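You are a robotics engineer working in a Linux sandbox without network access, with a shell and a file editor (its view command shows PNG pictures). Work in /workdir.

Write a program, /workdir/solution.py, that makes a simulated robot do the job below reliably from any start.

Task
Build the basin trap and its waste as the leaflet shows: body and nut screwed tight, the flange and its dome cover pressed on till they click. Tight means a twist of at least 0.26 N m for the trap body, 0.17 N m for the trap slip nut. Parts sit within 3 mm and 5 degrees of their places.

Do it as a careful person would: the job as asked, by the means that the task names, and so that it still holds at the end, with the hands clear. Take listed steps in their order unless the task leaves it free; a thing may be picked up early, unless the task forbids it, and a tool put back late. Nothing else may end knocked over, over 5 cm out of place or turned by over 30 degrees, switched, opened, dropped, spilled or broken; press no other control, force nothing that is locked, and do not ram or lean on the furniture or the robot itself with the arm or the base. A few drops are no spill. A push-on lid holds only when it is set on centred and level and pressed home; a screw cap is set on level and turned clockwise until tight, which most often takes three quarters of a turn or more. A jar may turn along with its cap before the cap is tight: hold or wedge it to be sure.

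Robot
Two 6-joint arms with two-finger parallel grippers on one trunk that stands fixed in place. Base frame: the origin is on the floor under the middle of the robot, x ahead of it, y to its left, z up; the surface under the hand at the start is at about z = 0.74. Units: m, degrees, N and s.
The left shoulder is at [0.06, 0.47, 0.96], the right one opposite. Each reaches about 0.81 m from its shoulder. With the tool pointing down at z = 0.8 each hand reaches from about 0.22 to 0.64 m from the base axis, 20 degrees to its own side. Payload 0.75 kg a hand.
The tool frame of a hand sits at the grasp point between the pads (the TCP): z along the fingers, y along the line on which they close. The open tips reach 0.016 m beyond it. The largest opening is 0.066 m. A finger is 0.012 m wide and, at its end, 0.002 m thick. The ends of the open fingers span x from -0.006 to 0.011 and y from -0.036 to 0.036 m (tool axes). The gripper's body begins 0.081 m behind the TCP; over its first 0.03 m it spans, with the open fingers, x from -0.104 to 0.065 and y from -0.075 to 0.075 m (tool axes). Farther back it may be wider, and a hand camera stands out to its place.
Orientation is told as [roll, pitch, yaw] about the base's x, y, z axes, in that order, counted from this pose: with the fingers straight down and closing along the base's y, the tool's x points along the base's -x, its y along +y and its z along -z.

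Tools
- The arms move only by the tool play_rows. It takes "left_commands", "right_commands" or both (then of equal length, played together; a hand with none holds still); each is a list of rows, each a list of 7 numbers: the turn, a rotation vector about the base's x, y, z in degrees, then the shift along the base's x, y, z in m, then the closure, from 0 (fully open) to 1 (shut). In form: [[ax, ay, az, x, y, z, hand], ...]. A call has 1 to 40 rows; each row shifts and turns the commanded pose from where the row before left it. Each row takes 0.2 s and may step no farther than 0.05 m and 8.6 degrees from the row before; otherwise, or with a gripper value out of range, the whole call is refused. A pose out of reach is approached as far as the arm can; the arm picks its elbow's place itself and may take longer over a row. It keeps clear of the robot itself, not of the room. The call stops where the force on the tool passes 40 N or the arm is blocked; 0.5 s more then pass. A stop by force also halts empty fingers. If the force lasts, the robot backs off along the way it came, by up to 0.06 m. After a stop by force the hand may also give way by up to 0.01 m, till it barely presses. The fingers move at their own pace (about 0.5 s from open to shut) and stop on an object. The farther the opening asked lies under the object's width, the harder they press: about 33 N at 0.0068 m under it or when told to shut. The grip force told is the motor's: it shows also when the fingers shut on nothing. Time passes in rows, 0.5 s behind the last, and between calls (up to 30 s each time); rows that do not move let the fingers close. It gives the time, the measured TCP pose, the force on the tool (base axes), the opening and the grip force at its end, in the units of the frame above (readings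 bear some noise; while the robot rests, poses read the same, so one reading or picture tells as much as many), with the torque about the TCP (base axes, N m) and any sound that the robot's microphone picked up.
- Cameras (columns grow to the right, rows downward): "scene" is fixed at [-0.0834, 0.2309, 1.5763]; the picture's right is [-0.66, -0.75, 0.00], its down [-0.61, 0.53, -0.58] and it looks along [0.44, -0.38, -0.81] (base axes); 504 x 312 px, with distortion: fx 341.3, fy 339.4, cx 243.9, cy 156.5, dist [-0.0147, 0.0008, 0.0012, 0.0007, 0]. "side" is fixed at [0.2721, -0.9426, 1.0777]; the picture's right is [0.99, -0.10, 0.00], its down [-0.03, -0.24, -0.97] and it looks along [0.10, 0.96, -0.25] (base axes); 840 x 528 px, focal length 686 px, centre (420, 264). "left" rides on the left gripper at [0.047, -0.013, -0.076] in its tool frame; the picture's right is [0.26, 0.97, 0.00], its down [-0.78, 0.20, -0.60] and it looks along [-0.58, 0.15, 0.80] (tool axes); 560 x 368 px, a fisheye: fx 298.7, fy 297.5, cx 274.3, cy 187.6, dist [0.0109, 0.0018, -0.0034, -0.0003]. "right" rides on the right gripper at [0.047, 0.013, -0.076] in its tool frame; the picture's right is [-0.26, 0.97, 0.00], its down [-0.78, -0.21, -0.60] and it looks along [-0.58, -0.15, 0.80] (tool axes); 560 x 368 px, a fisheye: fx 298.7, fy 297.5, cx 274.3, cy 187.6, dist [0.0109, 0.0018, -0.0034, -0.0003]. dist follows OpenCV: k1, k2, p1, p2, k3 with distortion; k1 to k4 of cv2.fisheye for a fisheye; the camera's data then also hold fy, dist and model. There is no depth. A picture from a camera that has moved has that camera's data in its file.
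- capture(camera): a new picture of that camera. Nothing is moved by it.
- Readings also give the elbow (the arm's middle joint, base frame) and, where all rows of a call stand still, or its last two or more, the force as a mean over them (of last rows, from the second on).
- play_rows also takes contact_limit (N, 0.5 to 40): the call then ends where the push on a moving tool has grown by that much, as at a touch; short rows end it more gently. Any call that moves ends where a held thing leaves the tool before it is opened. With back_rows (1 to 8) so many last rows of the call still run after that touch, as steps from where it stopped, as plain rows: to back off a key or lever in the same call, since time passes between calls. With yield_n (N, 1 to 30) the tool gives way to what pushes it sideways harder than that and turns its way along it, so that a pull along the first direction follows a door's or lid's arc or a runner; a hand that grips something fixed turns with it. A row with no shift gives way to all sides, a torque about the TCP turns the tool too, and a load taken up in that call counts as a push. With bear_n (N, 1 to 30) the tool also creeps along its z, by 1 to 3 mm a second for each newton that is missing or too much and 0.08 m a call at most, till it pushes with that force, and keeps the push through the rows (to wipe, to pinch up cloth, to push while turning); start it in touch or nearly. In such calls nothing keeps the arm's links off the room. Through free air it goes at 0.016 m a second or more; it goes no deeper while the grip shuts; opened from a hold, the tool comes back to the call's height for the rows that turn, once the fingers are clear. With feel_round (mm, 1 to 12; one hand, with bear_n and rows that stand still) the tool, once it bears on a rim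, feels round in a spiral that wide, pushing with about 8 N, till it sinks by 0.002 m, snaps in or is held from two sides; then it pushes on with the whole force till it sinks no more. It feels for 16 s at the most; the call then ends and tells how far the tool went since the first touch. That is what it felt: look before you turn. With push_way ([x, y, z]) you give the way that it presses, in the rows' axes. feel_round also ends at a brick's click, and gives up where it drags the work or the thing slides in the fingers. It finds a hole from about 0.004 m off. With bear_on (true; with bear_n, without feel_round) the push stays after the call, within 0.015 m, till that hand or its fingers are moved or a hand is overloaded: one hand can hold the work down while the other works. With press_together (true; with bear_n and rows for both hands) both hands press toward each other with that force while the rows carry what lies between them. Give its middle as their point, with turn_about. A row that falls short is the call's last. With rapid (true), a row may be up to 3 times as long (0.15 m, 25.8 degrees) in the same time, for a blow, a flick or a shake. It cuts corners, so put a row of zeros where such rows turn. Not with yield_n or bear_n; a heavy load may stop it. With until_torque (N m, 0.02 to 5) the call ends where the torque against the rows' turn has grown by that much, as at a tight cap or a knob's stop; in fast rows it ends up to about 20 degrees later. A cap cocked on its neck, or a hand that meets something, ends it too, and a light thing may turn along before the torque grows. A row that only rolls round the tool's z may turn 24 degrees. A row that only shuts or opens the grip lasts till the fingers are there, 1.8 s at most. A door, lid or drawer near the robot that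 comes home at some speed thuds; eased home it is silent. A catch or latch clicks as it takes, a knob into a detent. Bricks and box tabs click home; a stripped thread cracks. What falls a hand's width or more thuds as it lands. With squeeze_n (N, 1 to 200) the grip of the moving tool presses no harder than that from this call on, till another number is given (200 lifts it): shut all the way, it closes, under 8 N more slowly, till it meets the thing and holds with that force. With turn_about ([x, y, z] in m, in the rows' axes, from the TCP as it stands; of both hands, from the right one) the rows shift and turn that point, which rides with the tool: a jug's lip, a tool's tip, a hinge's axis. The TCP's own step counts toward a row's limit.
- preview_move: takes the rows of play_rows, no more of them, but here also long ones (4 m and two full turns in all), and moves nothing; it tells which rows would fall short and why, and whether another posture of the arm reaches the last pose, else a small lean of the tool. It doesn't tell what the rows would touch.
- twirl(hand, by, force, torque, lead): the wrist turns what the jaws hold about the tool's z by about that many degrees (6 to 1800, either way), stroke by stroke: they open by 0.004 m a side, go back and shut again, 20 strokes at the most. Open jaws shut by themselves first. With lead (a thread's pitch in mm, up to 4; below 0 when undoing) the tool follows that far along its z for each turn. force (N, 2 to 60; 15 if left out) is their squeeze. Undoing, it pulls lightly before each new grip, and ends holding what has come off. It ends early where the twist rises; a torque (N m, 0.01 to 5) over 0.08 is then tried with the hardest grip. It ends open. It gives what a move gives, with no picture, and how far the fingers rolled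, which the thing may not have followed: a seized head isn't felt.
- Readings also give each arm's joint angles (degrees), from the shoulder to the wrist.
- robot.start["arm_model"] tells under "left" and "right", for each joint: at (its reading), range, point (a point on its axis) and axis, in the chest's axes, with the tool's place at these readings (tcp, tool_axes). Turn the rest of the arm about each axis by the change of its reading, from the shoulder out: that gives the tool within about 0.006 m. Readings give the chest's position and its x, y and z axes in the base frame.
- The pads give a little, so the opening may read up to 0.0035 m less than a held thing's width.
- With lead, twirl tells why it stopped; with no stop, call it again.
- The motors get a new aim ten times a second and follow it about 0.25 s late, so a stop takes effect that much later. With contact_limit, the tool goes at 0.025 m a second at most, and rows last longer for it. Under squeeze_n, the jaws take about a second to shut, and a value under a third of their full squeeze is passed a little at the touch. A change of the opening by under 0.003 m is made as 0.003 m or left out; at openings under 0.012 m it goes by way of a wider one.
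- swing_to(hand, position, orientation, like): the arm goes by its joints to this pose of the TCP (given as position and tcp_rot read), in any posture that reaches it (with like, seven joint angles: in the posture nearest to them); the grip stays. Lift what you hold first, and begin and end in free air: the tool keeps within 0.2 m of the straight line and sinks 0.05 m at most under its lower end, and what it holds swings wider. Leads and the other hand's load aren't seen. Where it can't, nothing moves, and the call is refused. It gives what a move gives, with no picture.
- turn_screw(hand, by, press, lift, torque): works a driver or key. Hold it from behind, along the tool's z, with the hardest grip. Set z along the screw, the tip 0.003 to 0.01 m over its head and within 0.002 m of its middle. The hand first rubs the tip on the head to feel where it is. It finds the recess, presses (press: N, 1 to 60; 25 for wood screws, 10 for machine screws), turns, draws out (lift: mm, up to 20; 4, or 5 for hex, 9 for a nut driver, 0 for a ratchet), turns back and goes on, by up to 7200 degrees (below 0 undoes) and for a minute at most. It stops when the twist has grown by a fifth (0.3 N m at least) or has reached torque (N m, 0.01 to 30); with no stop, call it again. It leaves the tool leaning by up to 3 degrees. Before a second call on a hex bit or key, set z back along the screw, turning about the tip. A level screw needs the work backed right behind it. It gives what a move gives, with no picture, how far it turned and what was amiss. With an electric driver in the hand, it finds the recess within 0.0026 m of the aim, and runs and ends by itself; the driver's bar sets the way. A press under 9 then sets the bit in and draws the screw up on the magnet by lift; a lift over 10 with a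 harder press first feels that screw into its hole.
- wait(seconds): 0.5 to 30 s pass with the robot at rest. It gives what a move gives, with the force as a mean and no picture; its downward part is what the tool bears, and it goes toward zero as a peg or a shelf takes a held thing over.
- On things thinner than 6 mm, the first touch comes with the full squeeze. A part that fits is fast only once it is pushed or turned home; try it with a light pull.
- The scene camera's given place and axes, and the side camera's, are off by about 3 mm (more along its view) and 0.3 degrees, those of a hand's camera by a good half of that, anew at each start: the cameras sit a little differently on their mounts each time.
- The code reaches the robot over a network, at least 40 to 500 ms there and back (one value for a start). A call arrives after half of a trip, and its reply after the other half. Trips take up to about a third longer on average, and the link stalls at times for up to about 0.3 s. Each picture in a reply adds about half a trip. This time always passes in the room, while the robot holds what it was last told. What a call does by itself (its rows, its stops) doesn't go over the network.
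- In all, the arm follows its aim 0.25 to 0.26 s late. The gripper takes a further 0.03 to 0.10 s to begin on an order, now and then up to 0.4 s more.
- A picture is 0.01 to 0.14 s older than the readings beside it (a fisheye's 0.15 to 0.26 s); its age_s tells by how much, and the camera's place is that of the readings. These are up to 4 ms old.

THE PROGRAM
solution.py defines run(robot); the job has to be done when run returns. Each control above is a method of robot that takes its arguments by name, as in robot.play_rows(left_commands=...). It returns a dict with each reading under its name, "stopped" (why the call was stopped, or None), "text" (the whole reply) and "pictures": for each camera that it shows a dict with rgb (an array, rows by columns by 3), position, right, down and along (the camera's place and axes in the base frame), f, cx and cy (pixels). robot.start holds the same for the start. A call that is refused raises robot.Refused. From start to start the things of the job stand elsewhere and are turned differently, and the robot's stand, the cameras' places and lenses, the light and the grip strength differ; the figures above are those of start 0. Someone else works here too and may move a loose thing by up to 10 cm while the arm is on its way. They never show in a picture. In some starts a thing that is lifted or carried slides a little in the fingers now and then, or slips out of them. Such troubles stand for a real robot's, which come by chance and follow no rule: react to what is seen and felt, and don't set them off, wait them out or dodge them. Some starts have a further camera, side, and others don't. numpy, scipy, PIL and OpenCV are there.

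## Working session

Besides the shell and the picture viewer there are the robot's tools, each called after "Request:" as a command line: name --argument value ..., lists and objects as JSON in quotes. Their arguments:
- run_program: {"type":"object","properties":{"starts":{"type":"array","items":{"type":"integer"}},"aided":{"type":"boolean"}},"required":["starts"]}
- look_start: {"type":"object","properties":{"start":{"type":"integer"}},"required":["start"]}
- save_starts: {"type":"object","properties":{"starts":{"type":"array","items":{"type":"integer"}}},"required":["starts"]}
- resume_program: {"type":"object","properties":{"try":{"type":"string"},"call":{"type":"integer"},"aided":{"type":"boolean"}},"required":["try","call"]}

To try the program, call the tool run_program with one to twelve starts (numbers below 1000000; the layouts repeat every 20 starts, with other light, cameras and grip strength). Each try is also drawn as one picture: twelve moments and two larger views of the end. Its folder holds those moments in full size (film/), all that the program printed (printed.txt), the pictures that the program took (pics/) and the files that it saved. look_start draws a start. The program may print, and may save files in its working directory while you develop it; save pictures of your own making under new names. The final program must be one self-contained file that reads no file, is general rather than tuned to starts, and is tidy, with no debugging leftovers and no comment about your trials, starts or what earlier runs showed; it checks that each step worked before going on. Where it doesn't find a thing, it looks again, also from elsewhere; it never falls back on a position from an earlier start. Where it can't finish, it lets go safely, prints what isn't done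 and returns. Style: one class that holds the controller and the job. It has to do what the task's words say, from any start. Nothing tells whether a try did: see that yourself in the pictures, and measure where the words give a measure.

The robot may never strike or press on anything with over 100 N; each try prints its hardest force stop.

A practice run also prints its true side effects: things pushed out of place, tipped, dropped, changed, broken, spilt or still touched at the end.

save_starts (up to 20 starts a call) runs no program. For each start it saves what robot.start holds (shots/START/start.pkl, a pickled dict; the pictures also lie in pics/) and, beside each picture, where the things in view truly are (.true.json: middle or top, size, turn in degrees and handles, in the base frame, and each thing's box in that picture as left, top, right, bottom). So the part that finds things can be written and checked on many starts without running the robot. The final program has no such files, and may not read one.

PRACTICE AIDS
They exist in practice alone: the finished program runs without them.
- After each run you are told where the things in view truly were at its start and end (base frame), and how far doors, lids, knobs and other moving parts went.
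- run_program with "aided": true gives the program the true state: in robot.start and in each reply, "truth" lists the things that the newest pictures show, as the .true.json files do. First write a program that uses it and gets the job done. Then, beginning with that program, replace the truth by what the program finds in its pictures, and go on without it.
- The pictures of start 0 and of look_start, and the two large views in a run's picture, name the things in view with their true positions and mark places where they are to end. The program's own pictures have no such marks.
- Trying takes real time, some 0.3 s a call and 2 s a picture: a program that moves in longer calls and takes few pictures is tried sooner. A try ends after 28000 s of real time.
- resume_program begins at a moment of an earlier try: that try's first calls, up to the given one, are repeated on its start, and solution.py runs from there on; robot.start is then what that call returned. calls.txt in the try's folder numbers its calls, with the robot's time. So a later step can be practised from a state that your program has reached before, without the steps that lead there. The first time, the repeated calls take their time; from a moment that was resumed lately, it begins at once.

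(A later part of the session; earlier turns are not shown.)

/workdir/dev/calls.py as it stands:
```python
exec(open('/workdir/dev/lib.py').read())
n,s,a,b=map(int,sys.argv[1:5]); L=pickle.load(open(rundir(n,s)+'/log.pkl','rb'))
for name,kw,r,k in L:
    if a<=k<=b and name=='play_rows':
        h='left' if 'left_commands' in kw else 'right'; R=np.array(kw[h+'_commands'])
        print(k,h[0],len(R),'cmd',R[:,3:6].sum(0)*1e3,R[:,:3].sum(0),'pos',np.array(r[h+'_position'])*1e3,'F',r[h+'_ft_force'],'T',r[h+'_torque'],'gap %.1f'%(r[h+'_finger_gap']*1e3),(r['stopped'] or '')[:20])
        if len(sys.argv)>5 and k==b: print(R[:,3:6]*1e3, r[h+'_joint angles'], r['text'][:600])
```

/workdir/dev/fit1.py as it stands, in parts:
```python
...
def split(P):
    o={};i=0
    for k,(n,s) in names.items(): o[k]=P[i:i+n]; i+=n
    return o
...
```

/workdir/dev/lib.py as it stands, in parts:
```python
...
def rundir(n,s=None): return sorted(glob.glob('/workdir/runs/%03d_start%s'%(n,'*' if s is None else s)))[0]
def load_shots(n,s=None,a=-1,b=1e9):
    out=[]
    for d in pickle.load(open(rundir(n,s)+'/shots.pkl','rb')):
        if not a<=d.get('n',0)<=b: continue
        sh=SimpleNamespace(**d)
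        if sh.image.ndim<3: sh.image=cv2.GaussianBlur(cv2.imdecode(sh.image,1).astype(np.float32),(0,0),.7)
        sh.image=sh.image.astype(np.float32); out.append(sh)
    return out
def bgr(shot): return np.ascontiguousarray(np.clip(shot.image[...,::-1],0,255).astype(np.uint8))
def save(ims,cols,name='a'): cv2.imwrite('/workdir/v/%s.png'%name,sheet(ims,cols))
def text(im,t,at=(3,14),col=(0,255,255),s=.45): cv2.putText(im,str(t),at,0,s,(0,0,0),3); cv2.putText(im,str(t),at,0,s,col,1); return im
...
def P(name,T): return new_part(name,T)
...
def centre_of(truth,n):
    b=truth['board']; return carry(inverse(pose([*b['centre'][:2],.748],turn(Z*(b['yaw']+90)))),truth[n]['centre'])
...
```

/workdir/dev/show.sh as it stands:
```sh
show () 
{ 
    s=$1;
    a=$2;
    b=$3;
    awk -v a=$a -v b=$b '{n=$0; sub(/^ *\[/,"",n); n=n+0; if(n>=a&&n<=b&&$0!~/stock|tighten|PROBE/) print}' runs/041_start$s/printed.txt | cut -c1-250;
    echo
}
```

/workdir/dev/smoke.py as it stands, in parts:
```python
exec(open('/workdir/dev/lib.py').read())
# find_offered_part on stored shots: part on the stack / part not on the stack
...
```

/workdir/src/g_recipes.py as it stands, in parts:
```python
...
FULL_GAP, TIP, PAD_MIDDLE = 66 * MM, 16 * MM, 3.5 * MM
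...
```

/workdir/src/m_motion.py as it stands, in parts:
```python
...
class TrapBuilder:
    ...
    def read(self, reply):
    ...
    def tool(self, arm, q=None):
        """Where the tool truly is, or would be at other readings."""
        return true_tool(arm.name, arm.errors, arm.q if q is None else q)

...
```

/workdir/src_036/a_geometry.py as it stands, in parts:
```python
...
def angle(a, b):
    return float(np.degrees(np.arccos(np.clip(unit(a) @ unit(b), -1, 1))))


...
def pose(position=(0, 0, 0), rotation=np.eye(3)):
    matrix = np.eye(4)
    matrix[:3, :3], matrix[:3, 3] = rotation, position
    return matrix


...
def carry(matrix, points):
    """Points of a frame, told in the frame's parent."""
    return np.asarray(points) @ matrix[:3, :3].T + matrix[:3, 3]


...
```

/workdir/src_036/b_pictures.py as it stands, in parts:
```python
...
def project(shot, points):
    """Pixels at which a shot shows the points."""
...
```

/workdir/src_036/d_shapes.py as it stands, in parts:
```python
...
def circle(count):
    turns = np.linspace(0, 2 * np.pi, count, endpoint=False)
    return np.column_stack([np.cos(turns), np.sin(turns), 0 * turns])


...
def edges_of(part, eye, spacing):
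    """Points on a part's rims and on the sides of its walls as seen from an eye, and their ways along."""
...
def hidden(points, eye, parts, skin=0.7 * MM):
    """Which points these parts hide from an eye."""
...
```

```bash
cd /workdir && grep -h "braced\|lifted\|regrip\|inspect \(body\|nut\)" runs/041_start{48,49,55,46,43}/printed.txt | cut -c1-215 | awk '/regrip/{r=$0; next} /lifted/{if(r!="")print r; r=""} {print}' | head -90
```

```text
[372 760s] regrip body at [-102.7, 45.8, 41.6] tilt 0.2 stack moved [-2.0, -0.0] agree 0.19  | true mid [-114.0, 52.0, 83.0] tilt 1 z [41.0, 124.0]
[373 762s] lifted bowl at [-103.4, 47.9, 52.6] tilt 0.0 gap 39.9
[384 784s] braced right [  43.   56.   82.   81.   81. -135.] lean 80 stack moved [-1.2, -0.7] agree 0.11  | true mid [-103.0, 44.0, 81.0] tilt 1 z [55.0, 106.0] F [-0.4, -1.1, -0.4] [-1.3, -1.4, 0.0]
[579 950s] inspect body at [-104.0, 50.7, 38.5] tilt 2.6 (0.015, False) stack moved [1.5, 2.7] agree -0.01  | true mid [-81.0, 29.0, 81.0] tilt 0 z [40.0, 122.0]
[625 1116s] inspect body at [-93.3, 35.0, 40.9] tilt 0.5 (0.165, True) stack moved [-0.0, -0.0] agree -1.00  | true mid [-81.0, 29.0, 81.0] tilt 0 z [40.0, 122.0]
[684 1322s] inspect body at [-93.9, 33.9, 40.3] tilt 0.2 (0.147, True) stack moved [-0.2, -0.1] agree -1.00  | true mid [-81.0, 28.0, 81.0] tilt 0 z [40.0, 122.0]
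[695 1354s] regrip body at [-93.7, 33.0, 40.6] tilt 0.1 stack moved [0.1, -1.1] agree 0.16  | true mid [-81.0, 28.0, 81.0] tilt 0 z [40.0, 123.0]
[696 1357s] lifted bowl at [-93.3, 30.8, 47.8] tilt 0.0 gap 40.3
[705 1376s] braced left [  41.   50.   98.  105.   72. -147.] lean 80 stack moved [-0.5, 0.0] agree 0.12  | true mid [-94.0, 30.0, 77.0] tilt 0 z [52.0, 102.0] F [-1.2, -2.1, -2.9] [-0.5, 0.7, 0.8]
[821 1474s] inspect body at [-94.2, 30.8, 39.8] tilt 0.2 (0.182, True) stack moved [0.0, 0.0] agree -1.00  | true mid [-83.0, 23.0, 81.0] tilt 0 z [40.0, 122.0]
[1059 1923s] inspect nut at [-89.8, 30.5, 121.3] tilt 0.1 (0.188, True) stack moved [4.7, 1.3] agree 0.14  | true mid [-90.0, 31.0, 133.0] tilt 0 z [121.0, 145.0]
[1129 2077s] regrip nut at [-91.2, 30.2, 113.1] tilt 0.6 stack moved [-0.2, 0.1] agree 0.17  | true mid [-91.0, 31.0, 125.0] tilt 0 z [113.0, 137.0]
[1130 2079s] lifted bowl at [-90.7, 31.8, 49.2] tilt 0.0 gap 49.7
[1141 2100s] braced left [  40.   53.   79.   77.   78. -129.] lean 70 stack moved [0.8, 2.9] agree 0.16  | true mid [-91.0, 32.0, 77.0] tilt 1 z [52.0, 103.0] F [0.3, -0.4, -1.0] [-0.3, -0.2, 0.2]
[1322 2257s] inspect nut at [-88.9, 33.0, 112.5] tilt 0.4 (0.043, False) stack moved [1.9, 0.2] agree 0.03  | true mid [-95.0, 28.0, 124.0] tilt 0 z [112.0, 136.0]
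[1377 2438s] inspect nut at [-94.5, 27.6, 112.2] tilt 0.3 (0.22, True) stack moved [-0.2, 0.2] agree 0.18  | true mid [-95.0, 28.0, 124.0] tilt 0 z [112.0, 136.0]
[1388 2470s] regrip nut at [-94.8, 27.8, 112.5] tilt 0.6 stack moved [-0.6, -0.0] agree 0.17  | true mid [-94.0, 28.0, 124.0] tilt 0 z [112.0, 136.0]
[1389 2472s] lifted bowl at [-95.3, 27.0, 50.6] tilt 0.0 gap 49.7
[1400 2493s] braced left [  41.   53.   79.   77.   77. -129.] lean 70 stack moved [2.9, 2.9] agree 0.11  | true mid [-94.0, 27.0, 79.0] tilt 0 z [54.0, 104.0] F [0.0, 1.2, -2.2] [2.4, -1.9, 0.0]
[1484 2571s] inspect nut at [-94.1, 26.0, 112.6] tilt 1.4 (0.202, True) stack moved [-1.8, -3.8] agree 0.17  | true mid [-95.0, 26.0, 124.0] tilt 0 z [112.0, 136.0]
[268 582s] regrip body at [-110.3, 60.5, 41.2] tilt 0.2 stack moved [-0.1, -0.8] agree 0.22  | true mid [-124.0, 58.0, 82.0] tilt 0 z [41.0, 124.0]
[269 585s] lifted bowl at [-110.8, 61.5, 51.0] tilt 0.0 gap 39.5
[279 604s] braced right [  41.   56.   81.   89.   77. -137.] lean 80 stack moved [1.1, -2.6] agree 0.23  | true mid [-111.0, 59.0, 77.0] tilt 0 z [52.0, 103.0] F [0.6, -0.8, -1.4] [0.1, -0.8, 0.2]
[468 759s] inspect body at [-112.2, 57.5, 47.5] tilt 2.2 (0.013, False) stack moved [-3.8, 0.1] agree 0.03  | true mid [-89.0, 54.0, 81.0] tilt 0 z [40.0, 122.0]
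[515 925s] inspect body at [-102.5, 50.5, 39.7] tilt 0.2 (0.236, True) stack moved [0.5, 0.1] agree 0.05  | true mid [-89.0, 54.0, 81.0] tilt 0 z [40.0, 122.0]
[524 944s] regrip body at [-102.2, 51.2, 40.1] tilt 0.2 stack moved [-0.1, 0.6] agree 0.19  | true mid [-90.0, 54.0, 82.0] tilt 1 z [40.0, 123.0]
[525 947s] lifted bowl at [-102.6, 52.1, 52.2] tilt 0.0 gap 38.8
[533 963s] braced right [  40.   56.   81.   88.   78. -137.] lean 80 stack moved [0.6, -2.8] agree 0.20  | true mid [-103.0, 50.0, 80.0] tilt 0 z [54.0, 105.0] F [-0.1, -0.1, -1.7] [1.5, 1.0, -0.3]
[636 1052s] inspect body at [-104.0, 54.0, 40.0] tilt 0.5 (0.154, True) stack moved [-2.2, 4.5] agree 0.16  | true mid [-90.0, 53.0, 81.0] tilt 0 z [40.0, 122.0]
[847 1446s] inspect nut at [-103.7, 51.3, 121.6] tilt 2.1 (0.188, True) stack moved [2.0, 0.2] agree 0.07  | true mid [-103.0, 51.0, 133.0] tilt 0 z [121.0, 145.0]
[918 1601s] regrip nut at [-100.0, 52.8, 112.7] tilt 0.3 stack moved [1.0, 0.4] agree 0.11  | true mid [-99.0, 51.0, 125.0] tilt 0 z [113.0, 138.0]
[919 1604s] lifted bowl at [-99.8, 53.4, 51.9] tilt 0.0 gap 48.6
[926 1620s] braced right [  41.   52.   91.   98.   71. -143.] lean 80 stack moved [-1.2, 0.7] agree 0.05  | true mid [-99.0, 52.0, 80.0] tilt 0 z [55.0, 106.0] F [0.2, 0.9, -2.4] [-0.1, 0.1, -0.4]
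[1099 1767s] inspect nut at [-98.3, 55.0, 112.6] tilt 0.7 (0.18, True) stack moved [3.1, 0.6] agree 0.18  | true mid [-99.0, 54.0, 124.0] tilt 0 z [112.0, 136.0]
[293 658s] regrip body at [-114.6, 57.9, 41.1] tilt 0.5 stack moved [0.4, -0.5] agree 0.20  | true mid [-101.0, 54.0, 83.0] tilt 1 z [41.0, 124.0]
[294 660s] lifted bowl at [-113.3, 57.2, 52.0] tilt 0.0 gap 40.0
[305 682s] braced left [  42.   56.   80.   91.   72. -135.] lean 80 stack moved [-0.2, 2.0] agree 0.16  | true mid [-114.0, 58.0, 79.0] tilt 0 z [54.0, 104.0] F [0.9, 1.0, -2.6] [-0.6, 1.1, 0.0]
[493 859s] inspect body at [-117.1, 57.7, 50.1] tilt 3.5 (0.054, True) stack moved [-2.5, -1.6] agree 0.13  | true mid [-124.0, 57.0, 81.0] tilt 0 z [40.0, 122.0]
[541 1033s] inspect body at [-110.3, 59.3, 40.5] tilt 0.4 (0.131, True) stack moved [0.2, 0.2] agree -1.00  | true mid [-124.0, 57.0, 81.0] tilt 0 z [40.0, 122.0]
[552 1065s] regrip body at [-110.1, 58.6, 40.6] tilt 0.1 stack moved [0.4, -1.0] agree 0.13  | true mid [-123.0, 57.0, 81.0] tilt 0 z [40.0, 123.0]
[553 1068s] lifted bowl at [-109.5, 57.2, 51.2] tilt 0.0 gap 40.0
[562 1087s] braced left [  43.   52.   90.  102.   66. -142.] lean 80 stack moved [-1.5, -0.3] agree 0.09  | true mid [-111.0, 57.0, 77.0] tilt 1 z [51.0, 102.0] F [-0.6, 0.9, -1.4] [2.2, -0.6, 0.0]
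[658 1182s] inspect body at [-112.5, 59.7, 51.5] tilt 3.1 (0.017, False) stack moved [-1.3, 0.2] agree -1.00  | true mid [-123.0, 63.0, 81.0] tilt 0 z [40.0, 122.0]
[722 1408s] inspect body at [-108.9, 62.8, 40.4] tilt 0.6 (0.134, True) stack moved [0.1, -0.1] agree -1.00  | true mid [-123.0, 63.0, 81.0] tilt 0 z [40.0, 122.0]
[733 1441s] regrip body at [-107.1, 61.5, 41.9] tilt 0.8 stack moved [1.2, -1.1] agree 0.03  | true mid [-120.0, 62.0, 81.0] tilt 0 z [40.0, 122.0]
[734 1444s] lifted bowl at [-107.1, 60.5, 46.6] tilt 0.0 gap 38.9
[743 1463s] braced left [  42.   53.   90.  102.   66. -142.] lean 80 stack moved [-0.8, -0.9] agree 0.09  | true mid [-108.0, 59.0, 73.0] tilt 1 z [47.0, 99.0] F [0.7, 2.0, -1.5] [0.6, 0.0, -0.1]
[833 1555s] inspect body at [-104.7, 60.4, 40.1] tilt 2.7 (0.104, True) stack moved [3.0, 1.6] agree 0.09  | true mid [-121.0, 63.0, 81.0] tilt 0 z [40.0, 122.0]
[1170 2270s] inspect nut at [-106.9, 61.3, 121.4] tilt 0.2 (0.192, True) stack moved [-0.0, -0.2] agree 0.15  | true mid [-107.0, 62.0, 133.0] tilt 0 z [121.0, 145.0]
[1237 2424s] regrip nut at [-101.6, 58.8, 113.8] tilt 0.9 stack moved [1.5, -1.9] agree 0.15  | true mid [-102.0, 58.0, 125.0] tilt 0 z [113.0, 138.0]
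[1238 2426s] lifted bowl at [-102.5, 56.7, 50.8] tilt 0.0 gap 50.0
[1249 2448s] braced left [  42.   53.   79.   82.   66. -128.] lean 70 stack moved [-0.9, 0.7] agree 0.17  | true mid [-104.0, 57.0, 77.0] tilt 0 z [52.0, 102.0] F [0.1, 2.1, -2.2] [0.5, -0.8, 0.1]
[1437 2623s] inspect nut at [-102.2, 54.3, 112.7] tilt 0.9 (0.214, True) stack moved [1.3, -3.0] agree 0.12  | true mid [-103.0, 55.0, 124.0] tilt 0 z [112.0, 136.0]
[345 791s] regrip body at [-104.8, 72.4, 40.9] tilt 0.0 stack moved [1.3, 0.2] agree 0.06  | true mid [-119.0, 72.0, 81.0] tilt 1 z [39.0, 123.0]
[346 794s] lifted bowl at [-105.7, 73.8, 49.6] tilt 0.0 gap 40.2
[355 813s] braced right [  42.   49.   88.   99.   55. -133.] lean 70 stack moved [1.3, 2.1] agree 0.11  | true mid [-104.0, 76.0, 75.0] tilt 1 z [50.0, 101.0] F [1.4, -1.0, -1.4] [-1.9, -2.0, -1.0]
[464 927s] inspect body at [-102.1, 75.0, 40.3] tilt 3.0 (0.117, True) stack moved [-0.0, 0.1] agree -1.00  | true mid [-117.0, 75.0, 81.0] tilt 0 z [40.0, 122.0]
[635 1275s] inspect nut at [-105.4, 76.9, 120.9] tilt 1.0 (0.196, True) stack moved [-0.4, -0.3] agree 0.07  | true mid [-105.0, 78.0, 133.0] tilt 0 z [121.0, 145.0]
[705 1440s] regrip nut at [-107.7, 77.6, 113.4] tilt 1.0 stack moved [-0.4, 0.3] agree 0.14  | true mid [-107.0, 78.0, 125.0] tilt 0 z [113.0, 138.0]
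[706 1443s] lifted bowl at [-107.5, 77.2, 51.3] tilt 0.0 gap 48.6
[716 1465s] braced right [  40.   53.   80.   88.   64. -127.] lean 70 stack moved [1.5, -3.2] agree 0.13  | true mid [-107.0, 77.0, 79.0] tilt 0 z [54.0, 104.0] F [0.1, -0.1, -2.0] [1.9, 1.4, -0.9]
[895 1650s] inspect nut at [-107.3, 70.5, 115.2] tilt 3.3 (0.032, False) stack moved [-2.1, -2.9] agree 0.01  | true mid [-106.0, 81.0, 124.0] tilt 0 z [112.0, 136.0]
[952 1841s] inspect nut at [-106.3, 80.9, 112.4] tilt 0.2 (0.197, True) stack moved [0.0, 0.6] agree 0.20  | true mid [-106.0, 81.0, 124.0] tilt 0 z [112.0, 136.0]
[959 1859s] regrip nut at [-106.4, 80.7, 112.6] tilt 0.6 stack moved [-0.4, -0.0] agree 0.17  | true mid [-106.0, 81.0, 124.0] tilt 0 z [112.0, 136.0]
[960 1861s] lifted bowl at [-106.9, 80.7, 49.3] tilt 0.0 gap 49.4
[969 1882s] braced right [  40.   53.   79.   88.   63. -126.] lean 70 stack moved [-0.2, -1.6] agree 0.23  | true mid [-107.0, 80.0, 76.0] tilt 0 z [51.0, 101.0] F [1.2, -2.1, -2.0] [0.9, 2.2, -0.2]
[1054 1973s] inspect nut at [-105.4, 80.0, 112.4] tilt 0.5 (0.168, True) stack moved [1.6, 1.1] agree 0.18  | true mid [-105.0, 80.0, 124.0] tilt 0 z [112.0, 136.0]
[330 840s] regrip body at [-112.6, 17.8, 41.5] tilt 0.3 stack moved [-1.1, 1.4] agree 0.20  | true mid [-98.0, 21.0, 82.0] tilt 1 z [41.0, 124.0]
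[331 843s] lifted bowl at [-111.4, 19.5, 52.6] tilt 0.0 gap 39.8
[334 852s] SETBACK the lifted stack is not where it should be ['build_in', 'build_in', 'screw', 'tighten', 'tighten', 'brace', 'brace']
Setback: the lifted stack is not where it should be
[394 1070s] inspect body at [-113.3, 18.5, 41.7] tilt 0.3 (0.164, True) stack moved [0.1, -0.0] agree -1.00  | true mid [-101.0, 23.0, 82.0] tilt 0 z [41.0, 123.0]
[404 1094s] regrip body at [-113.4, 19.3, 41.7] tilt 0.2 stack moved [-0.2, 0.2] agree 0.19  | true mid [-101.0, 23.0, 82.0] tilt 0 z [41.0, 124.0]
[405 1097s] lifted bowl at [-113.3, 20.3, 53.1] tilt 0.0 gap 39.8
[415 1120s] braced right [  45.   44.   98.  107.   55. -141.] lean 70 stack moved [0.1, -3.1] agree 0.09  | true mid [-113.0, 19.0, 80.0] tilt 0 z [55.0, 105.0] F [1.3, -2.5, -2.5] [0.7, 1.2, 0.3]
[595 1323s] inspect body at [-110.8, 18.1, 40.2] tilt 0.1 (0.167, True) stack moved [2.7, 1.6] agree 0.14  | true mid [-117.0, 6.0, 81.0] tilt 0 z [40.0, 122.0]
[819 1835s] inspect nut at [-110.4, 20.0, 121.5] tilt 0.5 (0.185, True) stack moved [0.6, 2.9] agree 0.09  | true mid [-110.0, 20.0, 133.0] tilt 0 z [121.0, 145.0]
[885 1998s] regrip nut at [-114.8, 22.3, 113.7] tilt 1.4 stack moved [-2.4, -0.8] agree 0.11  | true mid [-115.0, 21.0, 126.0] tilt 0 z [114.0, 138.0]
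[886 2001s] lifted bowl at [-115.8, 23.4, 51.9] tilt 0.0 gap 48.6
[887 2004s] lifted bowl at [-116.9, 24.8, 76.5] tilt 0.0 gap 48.6
[897 2026s] braced right [  41.   53.   80.   92.   76. -132.] lean 80 stack moved [-0.3, -3.7] agree 0.18  | true mid [-117.0, 23.0, 103.0] tilt 0 z [78.0, 128.0] F [0.1, -1.9, -2.4] [0.4, 1.0, -0.4]
[1075 2231s] inspect nut at [-121.2, 24.3, 111.9] tilt 0.2 (0.137, True) stack moved [-1.4, 3.0] agree 0.10  | true mid [-121.0, 24.0, 124.0] tilt 0 z [112.0, 136.0]
```

```bash
cd /workdir && cat > dev/views.py <<'E'
"""python dev/views.py RUN cols START:from:to ... : full overlays from several tries"""
exec(open('/workdir/dev/lib.py').read())
n,cols=int(sys.argv[1]),int(sys.argv[2]); ims=[]
for spec in sys.argv[3:]:
    s,a,b=map(int,spec.split(':'))
    for sh in load_shots(n,s,a,b):
        parts=[P(k,T) for k,T in sh.drawn.items()]
        im=bgr(sh); eye=sh.camera[:3,3]
        for p in parts:
            pts,_=edges_of(p,eye,5*np.linalg.norm(eye-p.pose[:3,3])/300); pts=pts[~hidden(pts,eye,parts)]
            for u in project(sh,pts):
                if abs(u).max()<2000: cv2.circle(im,(int(u[0]*8),int(u[1]*8)),4,(0,0,255) if p.name!='washer' else (255,255,0),-1,cv2.LINE_AA,3)
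        ims.append(text(im[::-1,::-1].copy(),'%d: %d %s %s'%(s,sh.n,sh.hand,sh.tag)))
save(ims,cols); print(len(ims))
E
python dev/views.py 41 3 48:573:579 48:1317:1322 55:486:493 55:653:658 43:325:334
```

```text
9
```

View /workdir/v/a.png

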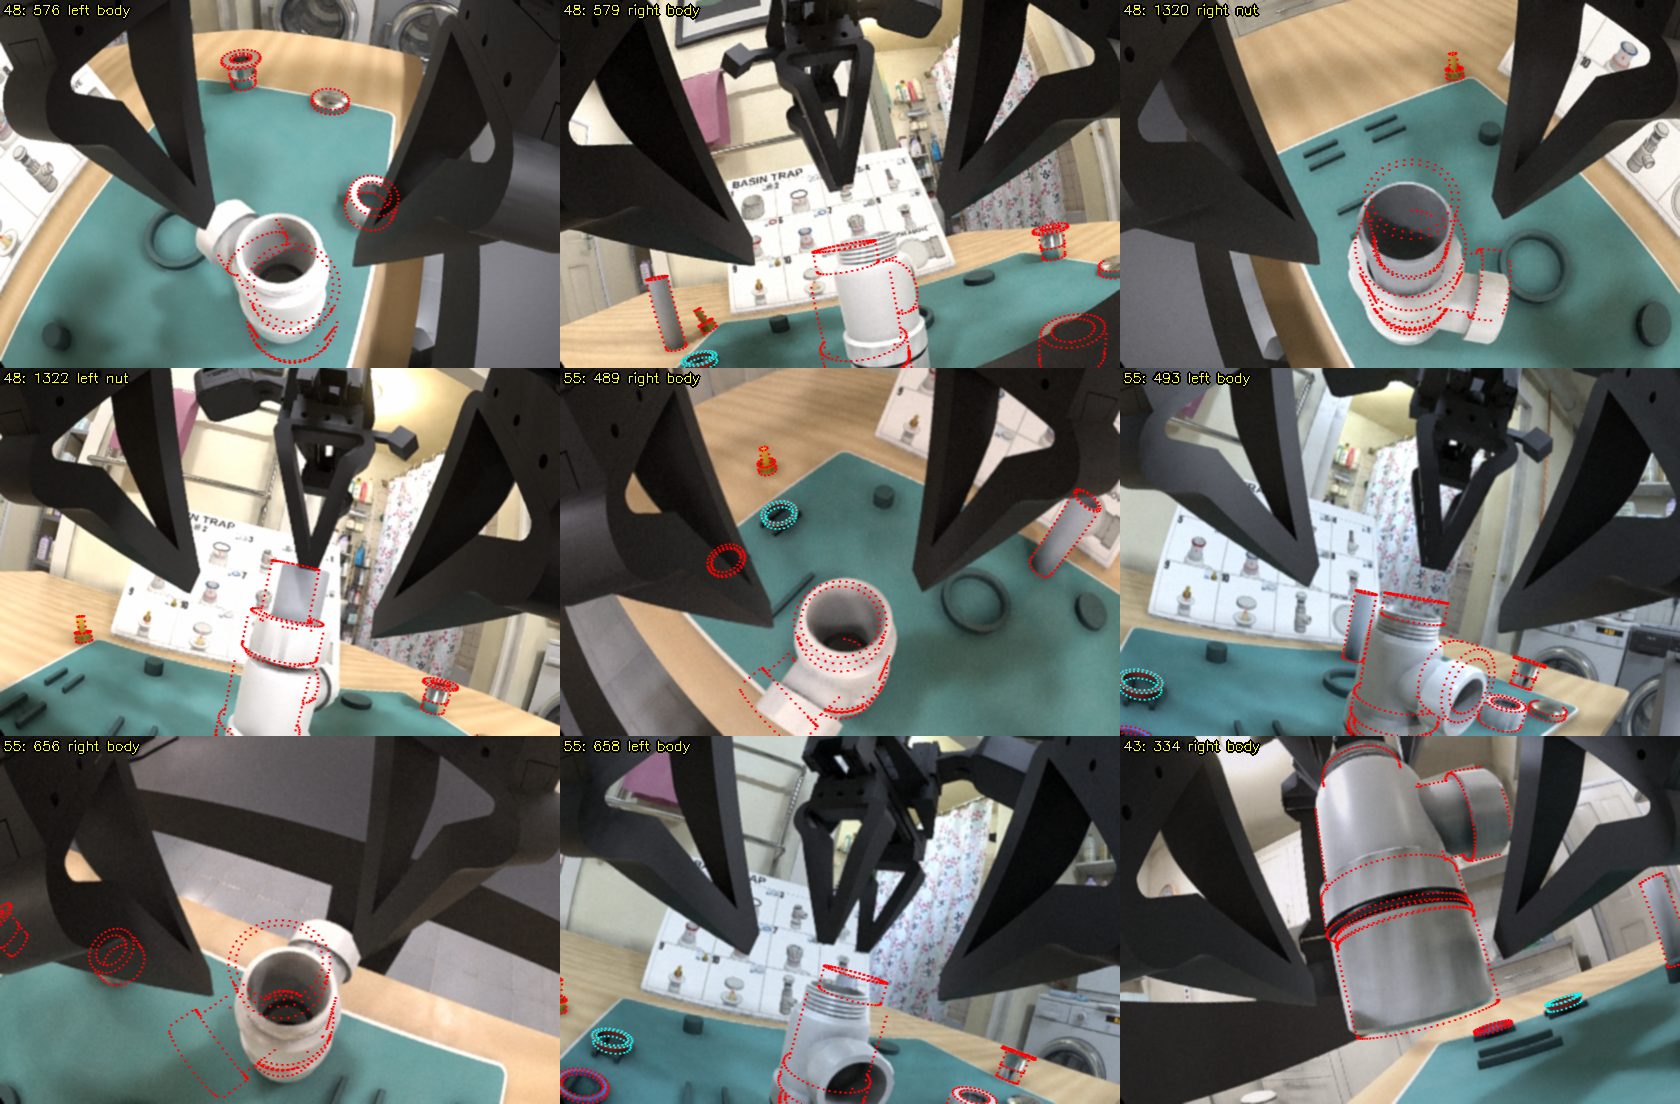

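```bash
cd /workdir && cat > /tmp/t.py <<'E'
exec(open('/workdir/dev/lib.py').read())
import re
for s in (61,64,48,49,55,43,52,46):
    txt=open(rundir(41,s)+'/printed.txt').read()
    for m in re.finditer(r'\[(\d+) \d+s\] tighten (\w+) (\d+)',txt):
        n=int(m[1]); sh=[x for x in load_shots(41,s,n,n+8) if x.hand==m[2]]
        if not sh: continue
        sh=sh[0]; tip=carry(sh.tool,Z*(TIP+0.04-0.006))
        t=centre_of(sh.truth,'bowl') 
        later=load_shots(41,s,n+5,n+9); t=centre_of(later[-1].truth,'bowl') if later else t
        print(s,n,m[2],sh.tag,'tool tip',tip[:2]*1e3,'lean %.1f'%angle(sh.tool[:3,2],-Z),'true',t[:2]*1e3,'miss',(tip-t)[:2]*1e3)
E
python /tmp/t.py
```

```text
61 415 left body tool tip [-115.52   15.31] lean 0.8 true [-115.   13.] miss [-0.52  2.31]
61 808 left nut tool tip [-101.93   15.64] lean 0.7 true [-103.   15.] miss [1.07 0.64]
64 531 right body tool tip [-103.39 -111.54] lean 0.6 true [-104.05 -112.83] miss [0.65 1.29]
64 977 right nut tool tip [-112.13 -117.7 ] lean 3.2 true [-113.92 -120.01] miss [1.79 2.31]
48 572 left body tool tip [-97.52  40.62] lean 2.5 true [-93.  34.] miss [-4.52  6.62]
48 813 right body tool tip [-94.31  30.56] lean 1.5 true [-94.  31.] miss [-0.31 -0.44]
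48 1316 right nut tool tip [-92.89  28.04] lean 1.5 true [-95.  28.] miss [2.11 0.04]
48 1478 right nut tool tip [-94.06  27.28] lean 0.4 true [-95.  26.] miss [0.94 1.28]
49 461 left body tool tip [-106.48   60.27] lean 1.6 true [-102.5    50.43] miss [-3.98  9.83]
49 630 left body tool tip [-101.75   56.29] lean 0.7 true [-103.39   52.48] miss [1.65 3.81]
49 1093 left nut tool tip [-99.02  55.68] lean 0.5 true [-99.3   54.27] miss [0.28 1.41]
55 485 right body tool tip [-112.15   57.55] lean 3.2 true [-110.   59.] miss [-2.15 -1.45]
55 652 right body tool tip [-109.53   60.04] lean 1.2 true [-109.   62.] miss [-0.53 -1.96]
55 825 right body tool tip [-109.07   61.66] lean 1.7 true [-108.   61.] miss [-1.07  0.66]
55 1431 right nut tool tip [-100.98   58.77] lean 6.3 true [-103.   55.] miss [2.02 3.77]
43 587 left body tool tip [-111.75   22.05] lean 1.1 true [-111.   18.] miss [-0.75  4.05]
43 1068 left nut tool tip [-122.68   27.14] lean 1.3 true [-121.   24.] miss [-1.68  3.14]
52 480 right body tool tip [-116.68   68.12] lean 2.0 true [-116.   68.] miss [-0.68  0.12]
52 863 right nut tool tip [-115.38   69.85] lean 0.9 true [-115.   70.] miss [-0.38 -0.15]
46 458 left body tool tip [-104.57   75.41] lean 0.6 true [-104.35   77.69] miss [-0.21 -2.28]
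46 887 left nut tool tip [-105.7    76.82] lean 1.2 true [-106.25   80.76] miss [ 0.54 -3.94]
46 1048 left nut tool tip [-105.41   77.9 ] lean 0.7 true [-105.28   79.72] miss [-0.13 -1.82]
```

```bash
cd /workdir && . dev/show.sh; show 61 812 890 | grep -v "^Setback"; python dev/calls.py 41 61 824 848 | cut -c1-200; grep "stock flange" runs/041_start61/printed.txt | cut -c1-200; show 64 1036 1058
```

```text
[814 1819s] inspect nut at [-102.4, 15.6, 112.6] tilt 0.9 (0.211, True) stack moved [2.2, 1.6] agree 0.11  | true mid [-103.0, 15.0, 124.0] tilt 0 z [112.0, 136.0]
[814 1819s]   proud 0.8
[814 1819s] === STEP flange
[816 1837s] plan flange 24 places -> ('right', 'slant 20', 'lean 58', 'cost 9', [-4.0, 45.0, 101.0, 72.0, 68.0, -142.0]) cpu 0.2
[819 1844s] refit flange at [34.1, -285.5, 10.1] tilt 78.0 moved [0.6, -0.3, -0.4] (0.152, True)  | true mid [33.0, -307.0, 16.0] tilt 78 z [-30.0, 61.0]
[822 1850s] refit flange at [41.4, -286.1, 10.2] tilt 78.0 moved [7.3, -0.6, 0.1] (0.197, True)  | true mid [33.0, -307.0, 16.0] tilt 78 z [-30.0, 61.0]
[826 1859s]   settled [0.2, -0.2, 0.5] in 3
[828 1862s] closed gap 54.5
[830 1864s] hold flange change [-3.6, 1.9, 0.7] [-2.2 -3.2 -0. ] agree 0.19 gap 54.5
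[832 1876s] brought to [-103.2, 15.7, 157.0] q [  66.   38.   51.  -18.   83. -113.]
[836 1882s] SETBACK the flange is not in the hand as it should be ['build_in', 'build_in', 'mount', 'sight', 'sight', 'check_hold', 'check_hold']
   [844] SOUND ['heard: thud']
[868 1988s] doubts [[-128.9, -270.7, 20.2], [-32.4, -191.3, 7.5]] found 9
[877 2026s] doubts [[-37.8, -192.5, 19.8]] found 10
[883 2058s] === STEP flange
[883 2058s] plan flange 24 places -> None cpu 0.0
[883 2058s] plan flange 120 places -> ('right', 'slant 60', 'lean 17', 'cost 4', [41.0, 51.0, 66.0, -2.0, 82.0, -13.0]) cpu 2.1
[886 2068s] refit flange at [-48.4, -214.7, 15.2] tilt 77.0 moved [2.1, -3.7, 0.6] (0.023, False)  | true mid [-34.0, -185.0, 23.0] tilt 180 z [0.0, 46.0]
[886 2068s] SETBACK the flange is not where it was ['carry_on', 'build_in', 'build_in', 'mount', 'fetch', 'restage', 'pick']

824 r 9 cmd [  1.19  20.54 -13.09] [  0.21  -0.46 -10.71] pos [ 489.2 -324.3  785. ] F [0.8, -0.3, -0.5] T [0.0, 0.03, -0.03] gap 66.0 
825 r 5 cmd [-0.32  0.23 -0.55] [0.07 0.07 0.06] pos [ 489.3 -323.8  782.9] F [-0.1, -0.9, -0.5] T [-0.07, -0.01, -0.06] gap 66.0 
826 r 5 cmd [-0.07  0.03  0.9 ] [ 0.01 -0.13  0.05] pos [ 488.9 -323.8  785.4] F [-1.8, 0.5, -0.6] T [-0.06, -0.03, -0.07] gap 66.0 
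827 r 1 cmd [0. 0. 0.] [0. 0. 0.] pos [ 489.  -323.8  785.5] F [2.2, -0.2, -0.6] T [0.05, -0.01, 0.07] gap 54.5 
828 r 3 cmd [0. 0. 0.] [0. 0. 0.] pos [ 488.9 -323.9  785.4] F [0.3, 0.0, -0.8] T [0.03, -0.02, 0.09] gap 54.5 
829 r 5 cmd [-0.98 -0.   25.3 ] [-0.06 -0.09  0.22] pos [ 488.1 -324.2  808.7] F [0.9, -0.3, -1.6] T [-0.09, 0.02, 0.0] gap 54.5 
831 r 40 cmd [-150.14  336.19  201.02] [-54.84 -57.33  93.7 ] pos [344.1  14.2 994.2] F [4.0, 9.6, 1.1] T [-0.06, 0.09, -0.05] gap 51.5 
832 r 4 cmd [ -0.15   1.98 -28.02] [-0.76  0.43  0.02] pos [344.   13.9 971.4] F [2.0, 1.9, -0.7] T [-0.06, -0.03, -0.05] gap 51.5 
833 l 25 cmd [ -43.26 -293.97 -194.82] [-52.79 -21.02 -66.8 ] pos [332.6 122.5 951.8] F [2.3, -0.9, -0.6] T [0.06, -0.04, -0.03] gap 62.8 
837 l 2 cmd [-0.02  0.05  0.16] [-0.01 -0.04 -0.05] pos [332.3 122.4 952. ] F [0.7, -1.0, -0.6] T [0.05, -0.04, 0.0] gap 62.8 
838 l 1 cmd [0. 0. 0.] [0. 0. 0.] pos [332.1 122.6 951.9] F [0.8, -0.8, -2.1] T [-0.05, 0.04, -0.04] gap 65.8 
839 l 6 cmd [-1.97 34.99 17.69] [ 0.37 -0.03 -0.22] pos [330.3 156.  973.9] F [0.1, -0.9, 0.0] T [0.05, -0.05, 0.1] gap 65.8 
840 l 1 cmd [0. 0. 0.] [0. 0. 0.] pos [330.2 156.1 973.9] F [1.8, -0.5, -0.8] T [0.04, -0.03, 0.08] gap 65.8 
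841 l 23 cmd [ 43.51 257.19 172.25] [48.63 22.28 69.16] pos [ 375.   413.  1148.4] F [-0.8, 1.9, -0.4] T [0.03, 0.0, -0.02] gap 65.8 
842 r 2 cmd [ 0.78 -0.77 -1.67] [-0.07  0.16 -0.06] pos [342.9  13.7 972.8] F [-1.5, -1.5, -2.4] T [0.13, -0.09, 0.04] gap 51.5 
843 r 1 cmd [0. 0. 0.] [0. 0. 0.] pos [343.   13.7 973.1] F [0.1, 0.0, -0.5] T [0.07, -0.02, -0.02] gap 60.5 
844 r 6 cmd [-15.96  -1.56  36.72] [-0.07  0.05  0.28] pos [ 328.1   12.6 1011.5] F [1.6, 2.9, 0.7] T [-0.12, 0.04, -0.05] gap 60.5 
845 r 1 cmd [0. 0. 0.] [0. 0. 0.] pos [ 328.    12.6 1011.4] F [1.0, 2.9, 1.4] T [-0.06, 0.06, -0.03] gap 65.5 
846 r 32 cmd [  47.19 -425.93  127.72] [  50.17    8.94 -162.86] pos [ 374.7 -413.  1152.7] F [-1.6, -0.1, -1.6] T [0.05, -0.13, 0.0] gap 65.5 
847 l 20 cmd [ -98.27 -260.39 -242.56] [ -0.49   0.99 -23.16] pos [275.1 155.4 901.1] F [0.0, -0.6, -0.5] T [-0.11, -0.02, 0.05] gap 65.8 
[50 149s] stock flange at [33.5, -285.2, 10.5] tilt 78.1  | true mid [33.0, -307.0, 16.0] tilt 78 z [-30.0, 61.0]
[883 2058s] stock flange at [-50.5, -211.0, 14.6] tilt 76.9  | true mid [-34.0, -185.0, 23.0] tilt 180 z [0.0, 46.0]
[1037 1788s]   dipped in 8 off [-0.4, 0.0, 0.1] F [-2.6, -3.5, -1.8]
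[1041 1796s]   lowered: left [-0.0, -0.8, 13.9] in 4 push 9.0 F [-4.9, -4.1, 3.6]
[1043 1796s] hold flange change [0.3, 0.2, -2.5] [ 0.1 -1.4 -0. ] agree 0.21 gap 55.9
[1043 1796s] sight: off axis [0.8, -1.5] z 173.2 tilt [-1.3  0.9] base tilt [0. 0.] stack moved [0.3, -0.1] agree 0.09
[1047 1800s] hold flange change [0.1, -0.0, 0.1] [-0.2  0.3  0. ] agree 0.19 gap 55.9
[1047 1800s] sight: off axis [0.3, 4.9] z 176.1 tilt [-0.  -0.3] base tilt [0. 0.] stack moved [-2.4, -5.0] agree 0.15
[1051 1808s]   dipped in 3 off [0.0, -0.5, 1.8] F [-2.0, -2.0, -0.9]
[1056 1818s]   lowered: left [0.3, 0.1, 8.9] in 5 push 9.0 F [-1.3, -2.0, 4.3]
[1058 1818s] SETBACK the flange is not in the hand as it should be ['build_in', 'build_in', 'mount', 'sight', 'sight', 'check_hold', 'check_hold']
```

```bash
cd /workdir && python dev/views.py 41 3 61:818:845 64:1040:1058 61:880:886
```

```text
14
```

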